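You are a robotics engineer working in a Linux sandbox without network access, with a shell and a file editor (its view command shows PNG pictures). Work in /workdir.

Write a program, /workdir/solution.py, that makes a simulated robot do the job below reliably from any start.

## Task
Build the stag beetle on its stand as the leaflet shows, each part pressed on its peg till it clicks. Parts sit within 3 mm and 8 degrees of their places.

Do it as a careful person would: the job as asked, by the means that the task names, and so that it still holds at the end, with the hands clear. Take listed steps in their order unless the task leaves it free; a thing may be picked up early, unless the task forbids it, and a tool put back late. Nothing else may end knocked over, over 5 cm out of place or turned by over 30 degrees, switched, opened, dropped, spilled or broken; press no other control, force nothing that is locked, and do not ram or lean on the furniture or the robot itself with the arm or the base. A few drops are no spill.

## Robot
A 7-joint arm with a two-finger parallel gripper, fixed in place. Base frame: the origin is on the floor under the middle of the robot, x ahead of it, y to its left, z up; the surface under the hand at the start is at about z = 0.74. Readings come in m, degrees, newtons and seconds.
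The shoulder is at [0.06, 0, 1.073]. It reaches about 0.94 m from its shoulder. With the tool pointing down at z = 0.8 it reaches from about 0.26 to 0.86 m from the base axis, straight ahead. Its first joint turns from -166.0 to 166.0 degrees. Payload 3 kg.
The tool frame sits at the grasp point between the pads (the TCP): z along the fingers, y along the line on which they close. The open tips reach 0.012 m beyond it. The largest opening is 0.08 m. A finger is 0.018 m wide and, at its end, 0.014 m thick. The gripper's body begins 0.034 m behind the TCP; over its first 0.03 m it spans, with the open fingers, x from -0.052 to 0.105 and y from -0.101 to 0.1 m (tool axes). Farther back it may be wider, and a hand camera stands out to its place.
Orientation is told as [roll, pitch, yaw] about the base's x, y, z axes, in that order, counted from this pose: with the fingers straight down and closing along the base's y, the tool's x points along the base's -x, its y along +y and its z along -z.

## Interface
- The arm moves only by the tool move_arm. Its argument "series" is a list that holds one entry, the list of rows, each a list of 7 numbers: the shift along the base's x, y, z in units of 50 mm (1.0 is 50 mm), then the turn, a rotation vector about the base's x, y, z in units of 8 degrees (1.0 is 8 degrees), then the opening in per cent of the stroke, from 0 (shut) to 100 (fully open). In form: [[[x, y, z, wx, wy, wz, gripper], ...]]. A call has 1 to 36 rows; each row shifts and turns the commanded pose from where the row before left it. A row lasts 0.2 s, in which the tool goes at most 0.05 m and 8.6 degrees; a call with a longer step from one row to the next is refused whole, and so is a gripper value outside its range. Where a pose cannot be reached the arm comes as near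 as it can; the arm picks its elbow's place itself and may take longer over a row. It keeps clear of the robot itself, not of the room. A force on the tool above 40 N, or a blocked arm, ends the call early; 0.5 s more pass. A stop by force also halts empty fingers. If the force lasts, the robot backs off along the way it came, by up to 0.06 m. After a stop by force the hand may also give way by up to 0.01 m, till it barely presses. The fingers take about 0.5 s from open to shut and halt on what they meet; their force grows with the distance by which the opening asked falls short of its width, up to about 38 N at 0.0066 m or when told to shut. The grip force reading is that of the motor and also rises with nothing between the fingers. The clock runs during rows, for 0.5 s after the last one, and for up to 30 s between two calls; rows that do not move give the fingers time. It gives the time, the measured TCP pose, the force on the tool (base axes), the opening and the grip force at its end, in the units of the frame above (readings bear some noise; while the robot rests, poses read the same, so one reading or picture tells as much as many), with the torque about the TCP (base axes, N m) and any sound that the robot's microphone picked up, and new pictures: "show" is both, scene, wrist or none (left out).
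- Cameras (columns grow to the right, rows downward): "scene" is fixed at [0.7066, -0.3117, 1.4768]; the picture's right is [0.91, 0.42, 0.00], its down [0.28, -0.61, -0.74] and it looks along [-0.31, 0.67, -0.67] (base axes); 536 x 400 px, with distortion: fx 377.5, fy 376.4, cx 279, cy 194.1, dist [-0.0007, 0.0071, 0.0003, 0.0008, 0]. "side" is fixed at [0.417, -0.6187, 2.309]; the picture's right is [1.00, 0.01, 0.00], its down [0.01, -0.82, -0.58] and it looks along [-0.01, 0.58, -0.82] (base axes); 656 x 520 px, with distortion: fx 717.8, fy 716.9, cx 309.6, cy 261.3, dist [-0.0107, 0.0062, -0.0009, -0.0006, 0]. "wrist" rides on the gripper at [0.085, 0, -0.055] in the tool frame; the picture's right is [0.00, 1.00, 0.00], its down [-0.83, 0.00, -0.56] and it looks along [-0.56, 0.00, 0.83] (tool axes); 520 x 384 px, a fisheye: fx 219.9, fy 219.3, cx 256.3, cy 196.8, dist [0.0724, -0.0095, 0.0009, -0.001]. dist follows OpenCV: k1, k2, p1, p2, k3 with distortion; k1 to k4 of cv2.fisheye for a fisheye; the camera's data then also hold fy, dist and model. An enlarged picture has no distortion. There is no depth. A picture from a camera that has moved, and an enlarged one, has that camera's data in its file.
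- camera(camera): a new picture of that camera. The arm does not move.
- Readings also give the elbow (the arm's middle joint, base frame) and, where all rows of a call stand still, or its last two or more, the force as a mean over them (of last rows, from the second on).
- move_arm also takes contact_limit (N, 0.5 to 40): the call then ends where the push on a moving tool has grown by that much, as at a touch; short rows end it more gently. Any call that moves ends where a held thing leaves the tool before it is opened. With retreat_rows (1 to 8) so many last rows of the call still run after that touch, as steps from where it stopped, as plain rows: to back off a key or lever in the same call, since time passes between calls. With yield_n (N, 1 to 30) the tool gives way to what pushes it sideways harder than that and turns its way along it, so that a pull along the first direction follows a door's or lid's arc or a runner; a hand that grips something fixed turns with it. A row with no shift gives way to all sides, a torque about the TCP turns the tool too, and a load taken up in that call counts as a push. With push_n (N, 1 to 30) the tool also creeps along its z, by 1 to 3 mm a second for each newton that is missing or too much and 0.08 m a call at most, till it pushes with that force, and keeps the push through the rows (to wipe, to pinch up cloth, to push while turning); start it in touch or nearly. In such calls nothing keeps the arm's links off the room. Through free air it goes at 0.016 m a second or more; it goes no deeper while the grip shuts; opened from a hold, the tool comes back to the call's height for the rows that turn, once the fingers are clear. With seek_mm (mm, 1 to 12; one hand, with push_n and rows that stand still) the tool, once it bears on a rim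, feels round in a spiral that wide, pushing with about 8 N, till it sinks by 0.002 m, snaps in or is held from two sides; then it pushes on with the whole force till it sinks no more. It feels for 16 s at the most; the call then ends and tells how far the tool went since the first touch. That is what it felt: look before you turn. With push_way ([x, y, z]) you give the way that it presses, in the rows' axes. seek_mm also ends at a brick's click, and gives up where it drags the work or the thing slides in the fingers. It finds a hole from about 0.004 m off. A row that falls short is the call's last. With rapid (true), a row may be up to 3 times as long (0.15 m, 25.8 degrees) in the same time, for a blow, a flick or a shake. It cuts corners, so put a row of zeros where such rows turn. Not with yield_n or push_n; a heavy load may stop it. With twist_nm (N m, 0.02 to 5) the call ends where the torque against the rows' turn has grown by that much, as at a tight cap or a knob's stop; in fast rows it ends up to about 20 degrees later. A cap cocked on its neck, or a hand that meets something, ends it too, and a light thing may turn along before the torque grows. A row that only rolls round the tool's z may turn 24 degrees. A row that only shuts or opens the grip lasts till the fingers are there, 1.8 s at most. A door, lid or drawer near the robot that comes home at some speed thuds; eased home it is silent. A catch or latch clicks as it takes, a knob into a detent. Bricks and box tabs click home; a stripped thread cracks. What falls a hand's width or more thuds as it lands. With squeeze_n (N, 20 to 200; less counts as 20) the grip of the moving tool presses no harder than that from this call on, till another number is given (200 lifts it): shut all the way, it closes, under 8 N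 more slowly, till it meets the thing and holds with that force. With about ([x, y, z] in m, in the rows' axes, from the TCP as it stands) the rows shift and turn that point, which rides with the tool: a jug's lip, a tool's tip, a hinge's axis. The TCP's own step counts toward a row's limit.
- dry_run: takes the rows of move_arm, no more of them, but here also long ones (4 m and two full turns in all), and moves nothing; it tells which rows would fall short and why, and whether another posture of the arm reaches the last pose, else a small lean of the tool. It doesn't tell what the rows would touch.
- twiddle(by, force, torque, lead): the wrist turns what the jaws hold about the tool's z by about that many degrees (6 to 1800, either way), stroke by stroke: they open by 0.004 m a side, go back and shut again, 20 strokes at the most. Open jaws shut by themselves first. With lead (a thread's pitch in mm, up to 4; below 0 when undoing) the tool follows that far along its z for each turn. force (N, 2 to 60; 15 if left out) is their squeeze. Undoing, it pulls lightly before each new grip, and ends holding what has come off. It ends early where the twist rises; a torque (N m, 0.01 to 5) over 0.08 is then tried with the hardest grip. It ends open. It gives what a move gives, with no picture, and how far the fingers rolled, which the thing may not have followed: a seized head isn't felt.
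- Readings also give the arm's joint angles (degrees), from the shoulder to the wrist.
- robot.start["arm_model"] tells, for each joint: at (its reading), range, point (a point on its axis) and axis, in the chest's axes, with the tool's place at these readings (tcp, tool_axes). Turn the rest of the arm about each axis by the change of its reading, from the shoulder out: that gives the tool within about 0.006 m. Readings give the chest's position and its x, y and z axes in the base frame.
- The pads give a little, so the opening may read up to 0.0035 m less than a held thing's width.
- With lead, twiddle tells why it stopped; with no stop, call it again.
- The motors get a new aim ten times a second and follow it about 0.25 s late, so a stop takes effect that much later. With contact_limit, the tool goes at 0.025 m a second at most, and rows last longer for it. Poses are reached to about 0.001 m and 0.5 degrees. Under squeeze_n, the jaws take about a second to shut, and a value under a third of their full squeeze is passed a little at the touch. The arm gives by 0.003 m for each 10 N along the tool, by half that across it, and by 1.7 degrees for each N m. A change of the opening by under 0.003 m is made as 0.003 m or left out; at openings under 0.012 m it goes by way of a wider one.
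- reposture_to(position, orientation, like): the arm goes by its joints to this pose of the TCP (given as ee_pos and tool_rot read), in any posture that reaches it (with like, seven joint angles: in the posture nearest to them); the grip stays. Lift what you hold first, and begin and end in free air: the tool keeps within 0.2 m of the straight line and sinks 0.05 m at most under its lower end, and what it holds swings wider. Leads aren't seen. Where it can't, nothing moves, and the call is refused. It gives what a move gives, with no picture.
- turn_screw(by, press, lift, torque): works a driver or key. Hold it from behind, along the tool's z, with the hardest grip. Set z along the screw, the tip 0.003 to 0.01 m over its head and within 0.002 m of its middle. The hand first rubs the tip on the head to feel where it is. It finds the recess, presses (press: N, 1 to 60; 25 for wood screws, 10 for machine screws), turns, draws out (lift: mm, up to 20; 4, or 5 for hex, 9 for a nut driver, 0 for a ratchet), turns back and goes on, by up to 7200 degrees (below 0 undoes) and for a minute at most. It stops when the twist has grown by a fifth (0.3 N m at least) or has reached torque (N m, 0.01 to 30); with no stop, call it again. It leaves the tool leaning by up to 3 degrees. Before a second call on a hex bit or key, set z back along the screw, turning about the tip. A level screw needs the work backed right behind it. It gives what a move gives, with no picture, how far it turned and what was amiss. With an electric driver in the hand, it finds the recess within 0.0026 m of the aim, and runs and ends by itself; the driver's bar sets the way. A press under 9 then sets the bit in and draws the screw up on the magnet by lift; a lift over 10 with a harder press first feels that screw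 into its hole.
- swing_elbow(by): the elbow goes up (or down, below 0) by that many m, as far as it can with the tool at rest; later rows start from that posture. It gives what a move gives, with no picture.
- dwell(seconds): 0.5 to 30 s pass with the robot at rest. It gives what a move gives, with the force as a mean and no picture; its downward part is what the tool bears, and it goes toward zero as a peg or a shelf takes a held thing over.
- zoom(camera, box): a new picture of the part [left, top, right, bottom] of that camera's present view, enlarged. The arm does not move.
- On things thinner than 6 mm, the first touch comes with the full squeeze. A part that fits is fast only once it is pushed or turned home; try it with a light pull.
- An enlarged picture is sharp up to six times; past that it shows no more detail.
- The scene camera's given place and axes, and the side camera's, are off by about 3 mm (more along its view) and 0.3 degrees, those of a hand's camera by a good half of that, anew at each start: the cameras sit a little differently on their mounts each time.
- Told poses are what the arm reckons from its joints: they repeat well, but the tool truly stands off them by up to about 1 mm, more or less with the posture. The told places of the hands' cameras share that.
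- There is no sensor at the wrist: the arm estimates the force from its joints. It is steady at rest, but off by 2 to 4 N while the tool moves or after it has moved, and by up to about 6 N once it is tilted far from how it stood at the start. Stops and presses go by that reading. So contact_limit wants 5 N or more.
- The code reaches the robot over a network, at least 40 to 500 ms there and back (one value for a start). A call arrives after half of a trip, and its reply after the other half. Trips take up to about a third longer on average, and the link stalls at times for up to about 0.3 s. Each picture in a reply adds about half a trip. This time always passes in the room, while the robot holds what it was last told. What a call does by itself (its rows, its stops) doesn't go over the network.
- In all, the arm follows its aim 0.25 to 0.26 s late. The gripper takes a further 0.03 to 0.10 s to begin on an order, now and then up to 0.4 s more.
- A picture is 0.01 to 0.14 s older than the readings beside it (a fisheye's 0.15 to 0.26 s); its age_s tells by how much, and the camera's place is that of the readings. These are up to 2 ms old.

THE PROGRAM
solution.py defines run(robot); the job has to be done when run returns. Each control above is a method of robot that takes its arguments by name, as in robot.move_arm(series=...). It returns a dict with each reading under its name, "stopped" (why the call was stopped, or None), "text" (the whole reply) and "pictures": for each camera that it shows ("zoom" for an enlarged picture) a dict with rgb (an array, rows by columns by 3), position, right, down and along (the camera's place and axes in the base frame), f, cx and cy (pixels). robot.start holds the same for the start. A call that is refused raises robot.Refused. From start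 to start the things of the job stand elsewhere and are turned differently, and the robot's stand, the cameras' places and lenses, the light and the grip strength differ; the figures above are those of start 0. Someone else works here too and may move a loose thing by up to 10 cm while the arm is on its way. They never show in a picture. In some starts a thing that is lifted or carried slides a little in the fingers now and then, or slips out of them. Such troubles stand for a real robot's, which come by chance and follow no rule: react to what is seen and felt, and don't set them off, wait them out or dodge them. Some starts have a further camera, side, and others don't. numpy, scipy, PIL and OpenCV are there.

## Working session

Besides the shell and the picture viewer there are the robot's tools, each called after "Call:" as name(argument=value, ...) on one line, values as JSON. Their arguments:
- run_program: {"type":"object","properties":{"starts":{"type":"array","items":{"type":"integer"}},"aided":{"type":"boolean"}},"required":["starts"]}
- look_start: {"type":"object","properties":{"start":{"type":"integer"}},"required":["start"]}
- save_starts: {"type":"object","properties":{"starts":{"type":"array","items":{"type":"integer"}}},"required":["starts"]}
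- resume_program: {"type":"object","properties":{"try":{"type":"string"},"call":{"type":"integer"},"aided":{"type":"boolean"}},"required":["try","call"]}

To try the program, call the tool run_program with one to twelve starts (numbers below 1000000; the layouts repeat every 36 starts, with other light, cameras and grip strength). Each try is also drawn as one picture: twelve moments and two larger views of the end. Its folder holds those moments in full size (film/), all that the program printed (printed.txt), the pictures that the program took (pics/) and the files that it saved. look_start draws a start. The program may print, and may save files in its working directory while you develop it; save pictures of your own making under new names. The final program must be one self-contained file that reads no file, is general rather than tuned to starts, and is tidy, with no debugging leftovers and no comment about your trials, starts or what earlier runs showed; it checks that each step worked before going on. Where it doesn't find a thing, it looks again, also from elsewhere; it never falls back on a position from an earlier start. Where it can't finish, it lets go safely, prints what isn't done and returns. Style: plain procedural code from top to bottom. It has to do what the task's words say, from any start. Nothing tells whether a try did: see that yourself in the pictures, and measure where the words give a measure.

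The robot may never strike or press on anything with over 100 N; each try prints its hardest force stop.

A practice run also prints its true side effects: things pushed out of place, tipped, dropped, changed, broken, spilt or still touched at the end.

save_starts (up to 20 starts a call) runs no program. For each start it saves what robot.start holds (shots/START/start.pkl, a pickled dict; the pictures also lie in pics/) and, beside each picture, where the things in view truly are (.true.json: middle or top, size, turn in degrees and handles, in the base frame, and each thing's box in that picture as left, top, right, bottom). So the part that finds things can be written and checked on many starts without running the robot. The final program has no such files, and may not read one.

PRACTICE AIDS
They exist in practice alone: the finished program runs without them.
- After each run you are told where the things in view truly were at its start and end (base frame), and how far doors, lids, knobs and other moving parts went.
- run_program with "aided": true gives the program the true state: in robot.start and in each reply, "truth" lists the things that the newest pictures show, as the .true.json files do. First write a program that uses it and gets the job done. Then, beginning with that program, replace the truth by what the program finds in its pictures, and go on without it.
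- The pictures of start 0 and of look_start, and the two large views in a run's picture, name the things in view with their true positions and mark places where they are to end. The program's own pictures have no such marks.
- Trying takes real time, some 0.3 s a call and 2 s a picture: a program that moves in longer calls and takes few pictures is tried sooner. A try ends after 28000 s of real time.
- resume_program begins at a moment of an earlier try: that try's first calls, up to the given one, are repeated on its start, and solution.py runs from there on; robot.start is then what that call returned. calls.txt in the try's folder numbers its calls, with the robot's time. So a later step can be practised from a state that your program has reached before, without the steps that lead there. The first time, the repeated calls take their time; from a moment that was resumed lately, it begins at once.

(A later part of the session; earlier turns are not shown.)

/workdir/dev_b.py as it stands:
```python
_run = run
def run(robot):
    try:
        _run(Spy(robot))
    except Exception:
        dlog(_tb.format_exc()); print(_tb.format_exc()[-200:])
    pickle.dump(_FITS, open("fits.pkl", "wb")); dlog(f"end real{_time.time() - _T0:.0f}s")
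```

```bash
cd /workdir && ls && wc -l src/*.py && cat build.sh
```

```text
__pycache__
b_shapes.bak
base.py
build.sh
cal.py
cal16.pkl
cal7.pkl
cal7b.pkl
dev_a.py
dev_b.py
dv.py
ex1.py
ex2.py
ex3.py
ex4.py
ex5.py
ex6.py
ex7.py
ex8.py
ex9.py
f_legs.py
f_rest.py
f_stand.py
geo.py
hand.txt
mat0.py
mats.pkl
mont.py
pics
prim.py
refit.py
runs
sf.py
shots
solution.py
src
start0
sv.pkl
sv2.pkl
t1.py
t10.py
t11.py
t12.py
t13.py
t14.py
t15.py
t16.py
t17.py
t18.py
t19.py
t2.py
t20.py
t3.py
t4.py
t5.py
t6.py
t7.py
t8.py
t9.py
tr.py
tru.py
v
   57 src/a_geom.py
  181 src/b_shapes.py
  217 src/c_see.py
  240 src/d_arm.py
  193 src/e_find.py
  178 src/f_survey.py
  184 src/g_plan.py
  456 src/h_build.py
 1706 total
#!/bin/bash
# build.sh final | dev [resume.pkl [extra.py]]
cd /workdir
if [ "$1" = final ]; then cat src/[a-z]_*.py > solution.py; else cat src/[a-z]_*.py dev_a.py $3 dev_b.py > solution.py; fi
if [ -n "$2" ]; then sed -i "s|^RESUME = None|RESUME = '/workdir/$2'|" solution.py; fi
python3 -m py_compile solution.py
```

```bash
cd /workdir && cat src/a_geom.py src/b_shapes.py
```

```text
"""Builds the stag beetle on its stand. Lengths are in mm, angles in degrees, poses are 4x4 matrices."""
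import cv2
import numpy as np
from scipy import ndimage
from scipy.interpolate import CubicSpline
from scipy.spatial import ConvexHull, KDTree
from scipy.spatial.transform import Rotation
from scipy.stats import theilslopes


# ---------------------------------------------------------------- poses

def pose(x=0.0, y=0.0, z=0.0, yaw=0.0):
    c, s = np.cos(np.radians(yaw)), np.sin(np.radians(yaw))
    return np.array([[c, -s, 0, x], [s, c, 0, y], [0, 0, 1, z], [0, 0, 0, 1.0]])


def twist(shift=(0, 0, 0), turn=(0, 0, 0)):
    T = pose(*shift)
    T[:3, :3] = cv2.Rodrigues(np.radians(np.asarray(turn, float)))[0]
    return T


def inverse(T):
    return np.linalg.inv(T)


def apply(T, points):
    return np.asarray(points, float) @ T[:3, :3].T + T[:3, 3]


def rotation_of(T):
    return Rotation.from_matrix(T[:3, :3]).as_rotvec(degrees=True)


def yaw_of(T):
    return np.degrees(np.arctan2(T[1, 0] - T[0, 1], T[0, 0] + T[1, 1]))


def tilt_of(T):
    return np.degrees(np.arccos(np.clip(T[2, 2], -1, 1)))


def raised(T, dz):
    return pose(0, 0, dz) @ T


def wrap(angle):
    return (angle + 180) % 360 - 180


DOWN = np.diag([-1.0, 1.0, -1.0, 1.0])


def hand_pose(x, y, z, yaw, lean=0.0, roll=0.0):
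    """Fingers down, the camera behind them as seen along yaw; lean tips the wrist ahead."""
    return pose(x, y, z, yaw) @ twist(turn=(roll, 0, 0)) @ twist(turn=(0, lean, 0)) @ DOWN


# ---------------------------------------------------------------- shapes
# A shape is a list of coloured convex solids. A part's origin is the mouth of its socket, and
# its axes are the stand's when it sits in its place: x to the right, y towards the head.

def prism(outline, levels):
    """Stacks copies of an outline at the (height, scale) levels."""
    outline = np.asarray(outline, float)
    middle = (outline.max(0) + outline.min(0)) / 2
    return np.vstack([np.c_[middle + (outline - middle) * k, np.full(len(outline), z)] for z, k in levels])


def block(x, y, sx, sy, z0, z1):
    return prism([(x + a * sx / 2, y + b * sy / 2) for a in (-1, 1) for b in (-1, 1)], [(z0, 1), (z1, 1)])


def bevelled(x, y, sx, sy, z0, z1, b=0.5):
    return np.vstack([block(x, y, sx, sy - 2 * b, z0 + b, z1 - b), block(x, y, sx - 2 * b, sy, z0 + b, z1 - b),
                      block(x, y, sx - 2 * b, sy - 2 * b, z0, z1)])


def peg(x, y, sx, sy, z0, z1):
    return np.vstack([block(x, y, sx, sy, z0, z1 - 2), block(x, y, sx - 2.4, sy - 2.4, z0, z1)])


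def rounded(x, y, sx, sy, r):
    a = np.radians(np.arange(0, 91, 22.5))
    corner = np.c_[sx / 2 - r + r * np.cos(a), sy / 2 - r + r * np.sin(a)]
    return np.vstack([corner, corner[::-1] * (-1, 1), -corner, corner[::-1] * (1, -1)]) + (x, y)


def knob(x, y, r, z0, z1):
    return prism(rounded(x, y, 2 * r, 2 * r, r), [(z0, 1), (z1 - 1, 1), (z1, 0.6)])


def both_sides(half):
    return half + [(-x, y) for x, y in half[::-1] if x]


def smooth(outline):
    n = len(outline)
    return CubicSpline(np.arange(n + 1), outline + outline[:1], bc_type="periodic")(np.arange(3 * n) / 3)


def limb(colour, stations):
    """Upright sides and a round back, through the (x, y, half width, height) stations."""
    stations = np.array(stations, float)
    way = np.gradient(stations[:, :2], axis=0)
    way /= np.linalg.norm(way, axis=1, keepdims=True)
    a = np.radians(np.arange(0, 181, 30))
    across, up = np.r_[1, np.cos(a), -1], np.r_[0, 0.55 + 0.45 * np.sin(a), 0]
    rings = [np.c_[x - dy * w * across, y + dx * w * across, h * up] for (x, y, w, h), (dx, dy) in zip(stations, way)]
    return [(colour, np.vstack(pair)) for pair in zip(rings, rings[1:])]


def stripe(colour, half, r):
    """A thin square band along a path and its mirror image."""
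    path = [(-x, y, z) for x, y, z in half[:0:-1]] + half
    rings = [[(x, y + a, z + b) for a in (-r, r) for b in (-r, r)] for x, y, z in path]
    return [(colour, np.vstack(pair)) for pair in zip(rings, rings[1:])]


def hub(colour):
    return [(colour, bevelled(0, 0, 14, 14, 0, 11)), ("hole", block(0, 0, 6.4, 6.4, 10.9, 11.02))]


def leg(colour, thigh, knee, shin, foot):
    return hub(colour) + limb("black", thigh) + [("black", knob(*knee))] + limb("black", shin) + limb("black", foot)


LIMB_PEGS = {"hind leg": ("blue", 20, -4), "middle leg": ("yellow", 20, 20), "front leg": ("red", 20, 51),
             "jaw": ("rust", 11.5, 94), "feeler": ("green", 28, 82)}
BODY_PEGS = {"abdomen": -42, "thorax": 8, "neck shield": 51, "head": 76}
DECK = 36

RIGHT_PARTS = {
    "hind leg": leg("blue",
                    [(6.7, -3.9, 3.6, 10.3), (13.9, -8.1, 5.3, 11.7), (21.6, -12.7, 6.0, 12.2), (29.2, -17.2, 5.4, 11.1),
                     (36.1, -21.3, 3.9, 9.5)], (37.7, -22.2, 4.0, 0, 9.1),
                    [(38.5, -26.3, 2.5, 8.2), (47.2, -70.2, 3.9, 7.8)], [(47.6, -70.7, 1.9, 4.9), (67.5, -101.4, 1.9, 3.6)]),
    "middle leg": leg("yellow",
                      [(6.9, -0.5, 3.8, 9.9), (14.9, -0.8, 5.3, 11.8), (23.7, -1.4, 6.1, 12.0), (32.4, -1.9, 5.3, 11.2),
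                       (40.4, -2.3, 3.9, 9.2)], (41.8, -2.4, 4.0, 0, 9.1),
                      [(44.1, -5.3, 2.5, 8.2), (67.4, -36.4, 3.9, 8.0)], [(67.8, -36.6, 1.9, 5.1), (96.5, -53.3, 1.8, 3.7)]),
    "front leg": leg("red",
                     [(6.7, 1.8, 3.5, 10.4), (13.1, 3.5, 5.0, 12.0), (20.4, 5.5, 5.9, 12.7), (27.9, 7.6, 5.2, 11.8),
                      (34.0, 9.2, 3.8, 10.1)], (36.0, 9.8, 4.0, 0, 9.4),
                     [(37.7, 13.4, 2.4, 8.6), (54.0, 47.7, 3.8, 8.2)], [(54.3, 48.1, 1.9, 5.1), (72.5, 71.4, 1.9, 3.7)]),
    "jaw": hub("rust")
    + limb("rust", [(0.8, 6.2, 4.6, 11.1), (9.2, 18.4, 6.0, 12.4), (16.3, 30.8, 5.5, 11.7), (17.8, 41.8, 4.9, 11.3),
                    (16.2, 52.1, 4.1, 10.1), (9.1, 64.8, 3.6, 7.6), (-1.8, 72.5, 0.7, 4.2)])
    + limb("rust", [(12.8, 39.8, 4.0, 11.1), (-0.1, 43.0, 0.3, 2.8)]) + limb("rust", [(12.1, 55.9, 1.8, 5.8), (-0.5, 58.3, 0.6, 3.6)]),
    "feeler": leg("green", [(6.7, 2.6, 2.3, 9.2), (25.9, 10.3, 2.3, 8.2)], (27.0, 10.7, 2.8, 0, 8.4),
                  [(27.5, 13.3, 1.8, 6.2), (29.0, 25.8, 1.7, 5.8)], [(25.6, 25.9, 4.7, 6.8), (27.5, 37.1, 5.0, 4.7)]),
    "wing": hub("amber")
    + limb("rust", [(6.9, 1.0, 3.3, 11.0), (45.0, 4.5, 3.1, 8.3), (74.0, 1.2, 1.7, 6.2), (96.7, -3.7, 1.0, 3.0)])
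    + [("amber", prism(smooth([(7.7, -3.2), (29.8, 0.3), (59.8, 1.9), (90.4, 0), (108.8, -7.9), (117.4, -21.2),
                               (103.9, -35.1), (75.0, -41.0), (47.7, -37.0), (22.4, -20.9)]), [(0, 1), (1.8, 1)]))],
    "wing case": hub("rust") + limb("rust", [(7.2, 0.1, 4.7, 10.6), (16.0, 1.5, 5.8, 10.4)])
    + [("rust", prism(smooth([(11.5, 0.8), (22.2, 14.4), (44.6, 24.6), (71.9, 28.0), (93.9, 21.2), (104.8, 10.7),
                              (94.7, -0.2), (72.4, -9.0), (44.1, -11.9), (20.9, -8.6)]),
                      [(0, 1), (8.0, 1), (11.2, 0.94), (14.0, 0.57), (16.0, 0.20)]))],
}

MIDDLE_PARTS = {
    "thorax": [("black", block(0, 0, 23.8, 37.9, 0, 12.6)),
               ("black", prism(rounded(0, 0, 55.4, 47.5, 11.4), [(12.6, 1), (17, 1), (18, 0.97)])),
               ("black", block(0, 13.0, 38.6, 14.8, 18, 29.3))]
    + [("amber", peg(x, -12.0, 6, 6, 18, 27.2)) for x in (-12, 12)]
    + [("rust", peg(x, 13.0, 6, 6, 29.5, 38.7)) for x in (-12, 12)],
    "abdomen": [("brown", block(0, 0, 30.5, 35.7, 0, 8.8)),
                ("brown", prism(smooth(both_sides([(0, 25.2), (16.8, 22.3), (22.9, 13.2), (23.6, -1.4), (19.6, -18.3),
                                                   (10.1, -30.6), (0, -34.4)])),
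                                [(8.0, 1), (15.5, 1), (17.9, 0.91), (20.5, 0.60), (22.0, 0.20)]))],
    "head": [("black", block(0, 0, 29.3, 17.8, 0, 11.9)), ("black", block(0, 15.4, 3.3, 16.7, 0, 11.5)),
             ("black", prism(smooth(both_sides([(0, 26.3), (22.3, 24.0), (33.9, 17.0), (38.6, 7.1), (36.5, -4.0),
                                                (24.6, -7.7), (0, -8.4)])),
                             [(11.0, 1), (17.6, 1), (20.1, 0.94), (22.6, 0.73), (24.0, 0.30)]))]
    + [("amber", knob(x, 11.7, 4.4, 20.5, 22.8)) for x in (-29.3, 29.3)],
    "neck shield": [("black", block(0, 0, 23.4, 20.4, 0, 11.2)),
                    ("black", prism(smooth(both_sides([(0, 12.2), (18.4, 11.3), (28.0, 7.1), (30.4, -3.1),
                                                       (28.3, -12.1), (20.2, -17.1), (0, -18.4)])),
                                    [(11.0, 1), (17.6, 1), (22.0, 0.91), (24.0, 0.79), (27.0, 0.30)]))]
    + stripe("yellow", [(0, -13.7, 25.7), (18.0, -13.7, 24.6), (27.0, -13.7, 20.3)], 1.0),
    "name plate": [("black", block(0, 0, 63.6, 17.7, 0, 14.6)), ("label", block(0, 0, 59.9, 14.0, 15, 15.2))],
}

STAND = ([("wood", prism(rounded(0, 0, 110, 225, 20), [(0, 1), (18, 1)])),
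          ("brown", prism(both_sides([(14, -64), (27.5, -13), (28.5, 57), (28.5, 72)]), [(31, 1), (DECK, 1)])),
          ("brown", prism(both_sides([(28.5, 57), (35, 72), (35, 89), (19, 101)]), [(31, 1), (DECK, 1)])),
          ("white", peg(0, -95, 16, 6, 18, 24.5))]
         + [(colour, peg(s * x, y, 6, 6, DECK, DECK + 9)) for colour, x, y in LIMB_PEGS.values() for s in (-1, 1)]
         + [("white", peg(0, y, 8, 10, DECK, DECK + 8)) for y in BODY_PEGS.values()])

FINGER = [("black", block(0, 5, 18.6, 10, -8.5, 12.2)), ("grey", block(0, 12, 18.6, 4.6, -8.5, 12.2)),
          ("grey", np.vstack([block(0, 11, 19, 8, -8, -6), block(0, 14, 22, 26, -40, -24)]))]


def solid(colour, corners):
    hull = ConvexHull(corners)
    corners = corners[hull.vertices]
    middle = (corners.max(0) + corners.min(0)) / 2
    return {"colour": colour, "corners": corners, "planes": np.unique(hull.equations.round(5), axis=0),
            "square": len(corners) <= 24 and (abs(hull.equations[:, :2]) > 0.9999).any(0).all(),
            "faces": hull.points[hull.simplices], "middle": middle,
            "radius": np.linalg.norm(corners - middle, axis=1).max()}


def surface_points(shape, spacing):
    """The corners and points strewn over the faces, about a spacing apart."""
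    faces = np.vstack([s["faces"] for s in shape])
    area = np.linalg.norm(np.cross(faces[:, 1] - faces[:, 0], faces[:, 2] - faces[:, 0]), axis=1) / 2
    chance = np.random.default_rng(0)
    faces = faces[chance.choice(len(faces), int(area.sum() / spacing ** 2), p=area / area.sum())]
    strewn = np.einsum("ij,ijk->ik", chance.dirichlet((1, 1, 1), len(faces)), faces)
    return np.vstack([strewn] + [s["corners"] for s in shape])


SHAPES = {name: [solid(*s) for s in solids]
          for name, solids in {**MIDDLE_PARTS, "bare stand": STAND, "finger": FINGER}.items()}
SEATS = {"name plate": pose(0, -95, 18), **{name: pose(0, y, DECK) for name, y in BODY_PEGS.items()}}
RIGHT_SEATS = {"wing": (12, -4, 54), "wing case": (12, 21, 65.5),
               **{kind: (x, y, DECK) for kind, (_, x, y) in LIMB_PEGS.items()}}
for kind, solids in RIGHT_PARTS.items():
    for side, sign in (("left", -1), ("right", 1)):
        SHAPES[f"{side} {kind}"] = [solid(colour, corners * (sign, 1, 1)) for colour, corners in solids]
        SEATS[f"{side} {kind}"] = pose(*np.multiply(RIGHT_SEATS[kind], (sign, 1, 1)))
SURFACES = {name: surface_points(shape, 1.6) for name, shape in SHAPES.items()}

ORDER = ["left hind leg", "right hind leg", "left middle leg", "right middle leg", "left front leg",
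         "right front leg", "left jaw", "right jaw", "left feeler", "right feeler", "thorax", "abdomen", "head",
         "neck shield", "name plate", "left wing", "right wing", "left wing case", "right wing case"]


def shape_stand(fitted):
    """Makes the shape called "stand" that of the bare stand with these parts on it."""
    SHAPES["stand"] = SHAPES["bare stand"] + [solid(s["colour"], apply(SEATS[name], s["corners"]))
                                              for name in fitted for s in SHAPES[name]]
    SURFACES["stand"] = np.vstack([SURFACES["bare stand"][SURFACES["bare stand"][:, 2] > 9]]
                                  + [apply(SEATS[name], SURFACES[name]) for name in fitted])
```

```bash
cd /workdir && cat src/c_see.py src/d_arm.py
```

```text
# ---------------------------------------------------------------- cameras

def view_of(picture):
    """A picture with its camera's told pose, and a softened copy in which edges are sought."""
    view = dict(picture)
    u, _, v = np.linalg.svd(np.array([picture["right"], picture["down"], picture["along"]]).T)
    view["pose"] = pose(*np.array(picture["position"]) * 1000)
    view["pose"][:3, :3] = u @ v
    view["soft"] = np.sqrt(cv2.GaussianBlur(picture["rgb"].astype(np.float32), (0, 0), 0.8) + 25)
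    return view


def project(view, points):
    q = apply(inverse(view["pose"]), points)
    if view.get("model") == "fisheye":
        r = np.hypot(q[..., 0], q[..., 1]) + 1e-9
        a = np.arctan2(r, q[..., 2])
        scale = a * np.polyval(list(view["dist"])[3::-1] + [1], a * a) / r
    else:
        scale = 1 / np.maximum(q[..., 2], 1)
    return q[..., :2] * (scale * view["f"])[..., None] + (view["cx"], view["cy"])


def rays(view, pixels):
    way = np.c_[(pixels - (view["cx"], view["cy"])) / view["f"], np.ones(len(pixels))]
    return way / np.linalg.norm(way, axis=1, keepdims=True) @ view["pose"][:3, :3].T


def in_picture(view, pixels, border=0):
    return ((pixels >= border) & (pixels < np.array(view["rgb"].shape[1::-1]) - 1 - border)).all(-1)


def sample(image, pixels):
    pixels = pixels.astype(np.float32)
    return cv2.remap(image, pixels[..., 0], pixels[..., 1], cv2.INTER_LINEAR, borderMode=cv2.BORDER_REPLICATE)


def plane_grid(xs, ys, z=0.0):
    x, y = np.meshgrid(xs, ys)
    return np.stack([x, y, np.full(x.shape, z)], -1)


def top_view(view, points):
    """The picture's colours at a grid of points, and where the picture covers them."""
    pixels = project(view, points)
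    return sample(view["rgb"], pixels).astype(np.float32), in_picture(view, pixels)


def find_mat(pictures):
    """The pose of the pale mat with wood around it: x along the table, y towards the wall."""
    x, y = np.meshgrid(np.arange(-480, 481, 6), np.arange(-186, 241, 6))
    inner = (abs(x) < 420) & (abs(y) < 150)
    rim = inner & ((abs(x) > 390) | (abs(y) > 120))
    strips = ((abs(x) > 436) & (abs(x) < 452) & (abs(y) < 160)) | ((y < -164) & (y > -178))
    back = (y > 166) & ((abs(x) > 240) | (y < 178))
    pattern = (strips / strips.sum() + back / back.sum() - rim / rim.sum() - inner / inner.sum()).astype(np.float32)
    views = [view_of(pictures[name]) for name in ("scene", "wrist")]
    grid = plane_grid(np.arange(-1000, 1000, 6), np.arange(100, 1050, 6))
    best = (-np.inf, None)
    for yaw in range(-200, 21, 2):
        frame = pose(0, 0, TABLE, yaw)
        points, total = apply(frame, grid), 0
        for view in views:
            rgb, seen = top_view(view, points)
            way = points - view["pose"][:3, 3]
            seen &= way @ view["pose"][:3, 2] > 0.35 * np.linalg.norm(way, axis=-1)
            if seen.any():
                warm = np.log((rgb[..., 0] + 10) / (rgb[..., 2] + 10))
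                wood = np.clip((warm - np.percentile(warm[seen], 25)) / 0.5, 0, 1)
                total = total + cv2.matchTemplate(np.where(seen, wood - 0.3, 0).astype(np.float32), pattern,
                                                  cv2.TM_CCORR)
        if np.ndim(total):
            _, score, _, (u, v) = cv2.minMaxLoc(total)
            if score > best[0]:
                best = (score, frame @ pose(*grid[v, u] + (480, 186, 0)))
    return best[1]


# ---------------------------------------------------------------- fitting shapes to pictures
# A scene is a list of (shape name, pose).

# Log of red over green, log of green over blue and log brightness, against the mat; then the hue's tolerance.
PAINTS = {"black": (0.09, 0.01, -1.0, 0.1), "brown": (0.19, 0.05, -0.75, 0.07), "rust": (0.42, 0.11, -0.85, 0.11),
          "wood": (0.26, 0.3, -0.3, 0.07), "amber": (0.25, 0.48, -0.22, 0.1), "yellow": (0.17, 0.56, -0.1, 0.14),
          "red": (0.78, 0.04, -0.55, 0.2), "blue": (-0.22, -0.43, -0.45, 0.17), "green": (-0.43, 0.4, -0.65, 0.18),
          "white": (0.08, 0.02, -0.1, 0.1), "label": (0.15, 0.5, -0.1, 0.16)}
ROUND_WEIGHT = 0.15
BRIGHTNESS = {"": -0.15, **{colour: paint[2] for colour, paint in PAINTS.items()}}


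def first_hit(view, pixels, scene):
    """The distance to the nearest solid behind each pixel, and that solid's colour."""
    depth, colours = np.full(len(pixels), np.inf), np.full(len(pixels), "", "U6")
    ways = rays(view, pixels)
    for name, T in scene:
        eye, way = apply(inverse(T), view["pose"][:3, 3]), ways @ T[:3, :3]
        for s in SHAPES[name]:
            off = s["middle"] - eye
            near = np.flatnonzero(off @ off - (way @ off) ** 2 < s["radius"] ** 2)
            if len(near):
                slope = way[near] @ s["planes"][:, :3].T + 1e-12
                reach = -(s["planes"][:, :3] @ eye + s["planes"][:, 3]) / slope
                enter = np.where(slope < 0, reach, 0).max(1)
                hit = (enter < np.where(slope > 0, reach, np.inf).min(1)) & (enter < depth[near])
                depth[near[hit]], colours[near[hit]] = enter[hit], s["colour"]
    return depth, colours


def outline(view, name, T, others=(), step=3.0):
    """Points of the shape where the picture should show an edge, their normals, and their kinds.

    A kind is whether the picture gets brighter along the normal, and whether the edge is of a block or a peg.
    """
    points, normals, colours, square = [], [], [], []
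    for s in SHAPES[name]:
        pixels = project(view, apply(T, s["corners"]))
        if (pixels.max(0) < 0).any() or (pixels.min(0) > view["rgb"].shape[1::-1]).any():
            continue
        a = cv2.convexHull(pixels.astype(np.float32), returnPoints=False)[:, 0]
        b = np.roll(a, -1)
        side = pixels[b] - pixels[a]
        length = np.linalg.norm(side, axis=1) + 1e-9
        ends = np.cumsum(length)
        along = np.arange(step / 2, min(ends[-1], 6000), step)
        k = np.searchsorted(ends, along)
        share = (1 - (ends[k] - along) / length[k])[:, None]
        points += list(s["corners"][a[k]] * (1 - share) + s["corners"][b[k]] * share)
        normals += list(side[k, ::-1] * (1, -1) / length[k, None])
        colours += [s["colour"]] * len(k)
        square += [s["square"]] * len(k)
    points, normals, colours = np.reshape(points, (-1, 3)), np.reshape(normals, (-1, 2)), np.array(colours, "U6")
    placed = apply(T, points)
    pixels, distance = project(view, placed), np.linalg.norm(placed - view["pose"][:3, 3], axis=1)
    depth, beyond = first_hit(view, pixels + normals * (0.4 * view["f"] / distance)[:, None], [(name, T), *others])
    keep = (depth > distance - 1.5) & (beyond != colours) & (colours != "wood") & in_picture(view, pixels, 4)
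    rise = np.array([BRIGHTNESS.get(b, np.nan) - BRIGHTNESS.get(a, np.nan) for a, b in zip(colours, beyond)])
    return points[keep], normals[keep], np.c_[1 * (rise > 0.42) - (rise < -0.42), square][keep]


def edge_strength(view, pixels, normals, kinds, offsets):
    """The colour step across each outline point's normal, at offsets half a pixel apart."""
    if not len(pixels):
        return np.zeros((0, len(offsets)))
    offsets = np.r_[offsets[0] - 0.5, offsets, offsets[-1] + 0.5]
    line = pixels[:, None] + normals[:, None] * offsets[None, :, None]
    aside = (normals[:, ::-1] * (1.5, -1.5))[:, None]
    profile = (sample(view["soft"], line) + sample(view["soft"], line + aside) + sample(view["soft"], line - aside)) / 3
    step = profile[:, 2:] - profile[:, :-2]
    return np.linalg.norm(step, axis=2) * (step.sum(2) * kinds[:, :1] >= 0)


def nearest_edges(view, name, T, others, radius):
    """Outline points, their normals, the pixels of the edges near them, and their weights (0 with no edge)."""
    points, normals, kinds = outline(view, name, T, others)
    pixels = project(view, apply(T, points))
    offsets = np.arange(-radius - 0.5, radius + 0.6, 0.5)
    strength = edge_strength(view, pixels, normals, kinds, offsets)
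    k = np.clip((strength * np.exp(-0.8 * (offsets / radius) ** 2)).argmax(1), 1, len(offsets) - 2)
    rows = np.arange(len(k))
    for _ in range(2):
        k = np.clip(k + np.argmax([strength[rows, k + d] for d in (-1, 0, 1)], axis=0) - 1, 1, len(offsets) - 2)
    before, peak, after = (strength[rows, k + d] for d in (-1, 0, 1))
    offset = offsets[k] + 0.5 * np.clip(0.5 * (before - after) / np.minimum(before - 2 * peak + after, -1e-6), -1, 1)
    found = (peak >= np.maximum(before, after)) & (peak > 0.25)
    return points, normals, pixels + normals * offset[:, None], found * np.where(kinds[:, 1], 1, ROUND_WEIGHT)


def rough_alignment(setup, spread):
    """Tries many values of the unknowns, each up to its spread from zero, for the most outline on edges."""
    x = np.zeros(len(spread))
    outlines = [outline(*item, 5.0) for item in setup(x)]

    def offsets(x):
        return np.concatenate([(project(view, apply(T, points)) * normals).sum(1)
                               for (view, _, T, _), (points, normals, _) in zip(setup(x), outlines)])

    slopes = np.stack([(offsets(d) - offsets(x)) / 1e-3 for d in 1e-3 * np.eye(len(x))], 1)
    if not len(slopes):
        return x
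    reach = int(np.clip(np.percentile(abs(slopes) @ spread, 90), 3, 70))
    strength = np.vstack([edge_strength(view, project(view, apply(T, points)), normals, kinds,
                                        np.arange(-reach, reach + 0.1, 0.5))
                          for (view, _, T, _), (points, normals, kinds) in zip(setup(x), outlines)])
    chance, weight = np.random.default_rng(0), 1 + 2 * np.vstack([kinds[:, 1:] for _, _, kinds in outlines])
    for scale in (1, 0.4, 0.15):
        votes = ndimage.gaussian_filter1d(weight * strength / (strength + 2), 0.16 * reach * scale)
        tries = x + chance.uniform(-scale, scale, (1500, len(x))) * spread
        k = np.clip(2 * (tries @ slopes.T + reach) + 0.5, 0, 4 * reach).astype(int)
        x = tries[votes[np.arange(len(votes)), k].sum(1).argmax()]
    return x


def align(setup, spread, radii, search=None):
    """Finds the unknowns, each about its spread from zero, that put the outlines on the edges.

    setup(unknowns) gives a list of (view, shape name, pose, other things in the scene).
    """
    spread = np.asarray(spread, float)
    x = rough_alignment(setup, np.asarray(search, float)) if search else np.zeros(len(spread))
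    for radius in radii:
        matches = [nearest_edges(*item, radius) for item in setup(x)]

        def misses(x):
            return np.concatenate([((project(view, apply(T, points)) - edges) * normals).sum(1)
                                   for (view, _, T, _), (points, normals, edges, _) in zip(setup(x), matches)])

        miss, trust = misses(x), np.concatenate([match[3] for match in matches])
        slopes = np.stack([(misses(x + d) - miss) / 1e-3 for d in 1e-3 * np.eye(len(x))], 1)
        step = np.zeros(len(x))
        for softness in (0.6, 0.4, 0.3, 0.3):
            weight = trust / (1 + ((miss + slopes @ step) / (softness * radius)) ** 2) ** 2 / radius ** 2
            step = -np.linalg.solve(slopes.T @ (slopes * weight[:, None]) + np.diag(spread ** -2),
                                    slopes.T @ (weight * miss) + x / spread ** 2)
        x = x + step
    return x


# ---------------------------------------------------------------- reach and room

TABLE = 740.0
SHOULDER = np.array([60.0, 0.0, 1073.0])
UPPER_ARM, FOREARM = 326.6, 392.8

# Boxes in the tool frame, as (x0, x1, y0, y1, z0, z1).
HAND = [(-19, 19, -101, 101, -70, -34), (-25, 25, -104, 104, -125, -70), (-33, 33, -90, 90, -145, -98),
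        (-33, 33, -55, 55, -100, -70), (-52, -19, -17, 17, -80, -36), (72, 110, -14, 14, -85, -47),
        (25, 75, -6, 6, -100, -62), (-46, 46, -22, 22, -280, -100), (-22, 22, -46, 46, -280, -100),
        (-37, 37, -37, 37, -280, -100)]


def posture(T):
    """The wrist's centre, its distance from the shoulder, and the last joint's angle, with the elbow up."""
    flange, down = apply(T, (0, 0, -207)), T[:3, 2]
    forearm = flange - SHOULDER
    for _ in range(3):
        out = forearm - (forearm @ down) * down
        out /= np.linalg.norm(out)
        wrist = flange - 88 * out
        span = np.linalg.norm(wrist - SHOULDER)
        line = (wrist - SHOULDER) / span
        up = np.array([0, 0, 1.0]) - line[2] * line
        bend = np.arccos(np.clip((FOREARM ** 2 + span ** 2 - UPPER_ARM ** 2) / (2 * FOREARM * span), -1, 1)) - 0.21
        forearm = np.cos(bend) * line - np.sin(bend) * up / np.linalg.norm(up)
    return wrist, span, wrap(np.degrees(np.arctan2(out @ T[:3, 1], -out @ T[:3, 0])) + 45) - 45


def reachable(T):
    _, span, last_joint = posture(T)
    return 208 < span < 706 and -203 < last_joint < 113


def box_gap(points, box):
    """The least distance of the points from a box; below zero where one is inside."""
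    if not len(points):
        return np.inf
    low, high = np.array(box[0::2]), np.array(box[1::2])
    out = np.maximum(low - points, points - high)
    gap = out.max(1)
    close = gap < gap.min() * 1.5
    return gap.min() if gap.min() <= 0 else np.linalg.norm(np.maximum(out[close], 0), axis=1).min()


def box_corners(boxes):
    return np.array([(x, y, z) for b in boxes for x in b[0:2] for y in b[2:4] for z in b[4:6]], float)


HAND_CORNERS = box_corners(HAND)


def finger_boxes(narrowest, widest):
    """The room that the fingers take between two openings."""
    a, b = narrowest / 2, widest / 2
    right = [(-9, 9, a, b + 14, -6, 12), (-10, 10, a, b + 20, -14, -6), (-11, 11, a, b + 26, -34, -14)]
    return right + [(x0, x1, -y1, -y0, z0, z1) for x0, x1, y0, y1, z0, z1 in right]


def things_as_points(job, without=()):
    return np.vstack([np.zeros((0, 3))] + [apply(T, SURFACES[name]) for name, T in job["poses"].items()
                                           if name not in without])


def obstacles(job, without=()):
    return np.vstack([things_as_points(job, without), job["room"]])


def near(points, middle, radius):
    return points[(abs(points[:, 0] - middle[0]) < radius) & (abs(points[:, 1] - middle[1]) < radius)]


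def hand_gap(job, T, points):
    """How far the hand and the wrist keep from the points, the wall and the table."""
    mat, wrist = job["mat"], posture(T)[0]
    corners = apply(T, HAND_CORNERS)
    points = points[points[:, 2] > min(corners[:, 2].min() - 25, wrist[2] - 90)]
    local = apply(inverse(T), near(points, apply(T, (0, 0, -120)), 230))
    local = local[(abs(local[:, :2]) < 135).all(1) & (local[:, 2] < -5) & (local[:, 2] > -310)]
    return min(min(box_gap(local, box) for box in HAND),
               np.linalg.norm((near(points, wrist, 140) - wrist) * (1, 1, 1.5), axis=1).min(initial=140) - 105,
               job["wall"] - apply(inverse(mat), corners)[:, 1].max(),
               job["wall"] - apply(inverse(mat), wrist)[1] - 105,
               corners[:, 2].min() - mat[2, 3] + 3)


def boxes_gap(job, T, boxes, points):
    """How far boxes in the tool frame keep from the points and the wall."""
    corners = apply(T, box_corners(boxes))
    points = points[((points > corners.min(0) - 20) & (points < corners.max(0) + 20)).all(1)]
    local = apply(inverse(T), points)
    return min(20, *(box_gap(local, box) for box in boxes),
               job["wall"] - apply(inverse(job["mat"]), corners)[:, 1].max())


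def has_room(job, T, narrowest, widest, points):
    fingers = finger_boxes(narrowest, widest)
    beside = points[points[:, 2] > apply(T, box_corners(fingers))[:, 2].min() + 1]
    return boxes_gap(job, T, fingers, beside) > 0 and hand_gap(job, T, points) > 1


# ---------------------------------------------------------------- moving

def note(job, reply):
    T = pose(*np.array(reply["ee_pos"]) * 1000)
    T[:3, :3] = Rotation.from_euler("xyz", reply["tool_rot"], degrees=True).as_matrix()
    job["tool"], job["width"] = T @ DOWN, reply["grip_width"] * 1000
    job["force"] = np.array(reply.get("mean force", reply["wrist_force"]))
    job["clicked"] |= "snap" in str(reply.get("heard", ""))


def between(A, B, step=40.0):
    """Poses from A to B, turning the way that the last joint allows."""
    ends = []
    for T in (A, B):
        upright = T @ DOWN
        yaw = yaw_of(upright)
        turned = np.degrees(np.arctan2(T[1, 3], T[0, 3] - SHOULDER[0])) - posture(T)[2]
        ends.append(np.r_[T[:3, 3], turned + wrap(yaw - turned), rotation_of(upright @ pose(yaw=-yaw))])
    a, b = ends
    n = int(np.ceil(max(np.linalg.norm((b - a)[:3]) / step, np.linalg.norm((b - a)[3:]) / 7.5, 1)))
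    return [twist(v[:3], v[4:]) @ pose(yaw=v[3]) @ DOWN for v in np.linspace(a, b, n + 1)[1:]]


def move(job, targets, opening=None, rest=0, step=40.0, **options):
    """Goes through the poses and rests some rows. Tells whether nothing stopped the arm."""
    if opening is not None:
        job["opening"] = float(np.clip(opening, 0, 80))
    path = [job["aim"]]
    for target in targets:
        path += between(path[-1], target, step)
    path += path[-1:] * rest
    rows = [[*map(float, (b - a)[:3, 3] / 50), *map(float, rotation_of(b @ inverse(a)) / 8), job["opening"] / 0.8]
            for a, b in zip(path, path[1:])]
    for first in range(0, len(rows), 36):
        reply = job["robot"].move_arm(series=[rows[first:first + 36]], **options)
        note(job, reply)
        if reply["stopped"] or "out of reach" in reply["text"]:
            job["aim"] = job["tool"]
            return False
    job["aim"] = path[-1]
    return True


def led(job, T):
    """The pose to ask for so that the tool, which trails its aim a little, comes to T."""
    return pose(*np.clip((job["aim"] - job["tool"])[:3, 3], (-1.2, -1.2, -2.6), 1.2)) @ T


def travel(job, target, opening=None, rest=2):
    """Goes to a pose by the shortest of a few routes that keeps clear of everything."""
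    points = np.vstack([things_as_points(job, [job["held"]])[::4], job["room"]])
    boxes = finger_boxes(0, max(job["width"], opening or 0))
    if job["held"]:
        load = apply(job["in hand"], SURFACES[job["held"]])
        boxes.append(np.c_[load.min(0), load.max(0)].ravel())

    def gap(T):
        return min(hand_gap(job, T, points), boxes_gap(job, T, boxes, points)) if posture(T)[1] < 712 else -1

    def inwards(T, height, inset):
        x, y, z = apply(inverse(job["mat"]), T[:3, 3])
        place = (np.clip(x, inset - 520, 520 - inset), min(y, 220 - inset), max(z, height))
        return pose(*apply(job["mat"], place) - T[:3, 3]) @ T

    needed = min(15, 0.8 * gap(job["aim"]), 0.8 * gap(target))
    best = (-np.inf, None)
    for height, inset in ((0, 0), (110, 0), (110, 130), (130, 220), (200, 130), (200, 260), (300, 260)):
        route = [inwards(T, height, inset) for T in (job["aim"], target)] + [target] if height else [target]
        least = np.inf
        for T in [T for a, b in zip([job["aim"]] + route, route) for T in between(a, b, 25)]:
            least = min(least, gap(T))
            if least <= best[0]:
                break
        if least > best[0]:
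            best = (least, route)
        if least >= needed:
            break
    return best[0] > min(2, needed) and move(job, best[1], opening, rest)


def wrist_view(job, T):
    return {**job["lens"], "pose": T @ job["mount"]}


def disc(middle, radius):
    ring = np.radians(np.arange(0, 360, 30))
    return middle + radius * np.c_[np.cos(ring), np.sin(ring), 0 * ring]


def photograph(job, points):
    """An enlarged picture from the hand's camera of the part of its view that holds the points."""
    pixels = project(wrist_view(job, job["tool"]), points)
    size = np.array(job["lens"]["rgb"].shape[1::-1])
    middle, half = (pixels.max(0) + pixels.min(0)) / 2, np.clip(np.ptp(pixels, axis=0) / 2, 44, 160)
    middle = np.clip(middle, 44, size - 44)
    box = np.r_[np.maximum(middle - half, 0), np.minimum(middle + half, size)]
    reply = job["robot"].zoom(camera="wrist", box=[int(v) for v in box])
    job["clicked"] |= "snap" in str(reply.get("heard", ""))
    view = view_of(reply["pictures"]["zoom"])
    view["pose"] = view["pose"] @ job["correction"]
    view["fingers"] = [("finger", job["tool"] @ pose(yaw=yaw) @ pose(y=job["width"] / 2)) for yaw in (0, 180)]
    expose(view, job["cast"])
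    return view


def look_at(job, point, radius, distance, yaw=None, slant=0.0):
    """Photographs a disc around a point from as near to straight above as there is room for."""
    mat = job["mat"]
    yaw = yaw_of(job["aim"] @ DOWN) if yaw is None else yaw
    inward = np.r_[SHOULDER[:2] - point[:2], 0]
    sides = [inward / np.linalg.norm(inward), -mat[:3, 1]]
    half_angle = np.degrees(np.arctan(radius / distance))
    choices = []
    for turn in range(-180, 180, 20):
        for lean in (-10, 0, 10, 18, 26):
            T = hand_pose(0, 0, 0, yaw + turn, lean)
            eye = (T @ job["mount"])[:3, 3]
            for off in (0, 10, 20, 30, 40):
                for side in sides[:1 + (off > 0)]:
                    way = side * np.tan(np.radians(off)) + (0, 0, 1)
                    way = way - pose(yaw=yaw + turn)[:3, 0] * np.tan(np.radians(slant))
                    way /= np.linalg.norm(way)
                    x, y, z = -way @ (T @ job["mount"])[:3, :3]
                    if -46 + half_angle < np.degrees(np.arctan2(y, z)) < 13 - half_angle * 0.7 and abs(x) < 0.5:
                        cost = off + 0.12 * abs(turn) + 0.1 * abs(lean) + 10 * np.hypot(x, y)
                        choices.append((cost, pose(*point + way * distance - eye) @ T))
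    points = np.vstack([things_as_points(job, [job["held"]])[::4], job["room"]])
    tries = 0
    for _, T in sorted(choices, key=lambda c: c[0]):
        if (reachable(T) and hand_gap(job, T, points) > 20
                and boxes_gap(job, T, finger_boxes(0, 80), points) > 12):
            if travel(job, T):
                return photograph(job, disc(point, radius))
            tries += 1
            if tries == 4:
                break
    return None
```

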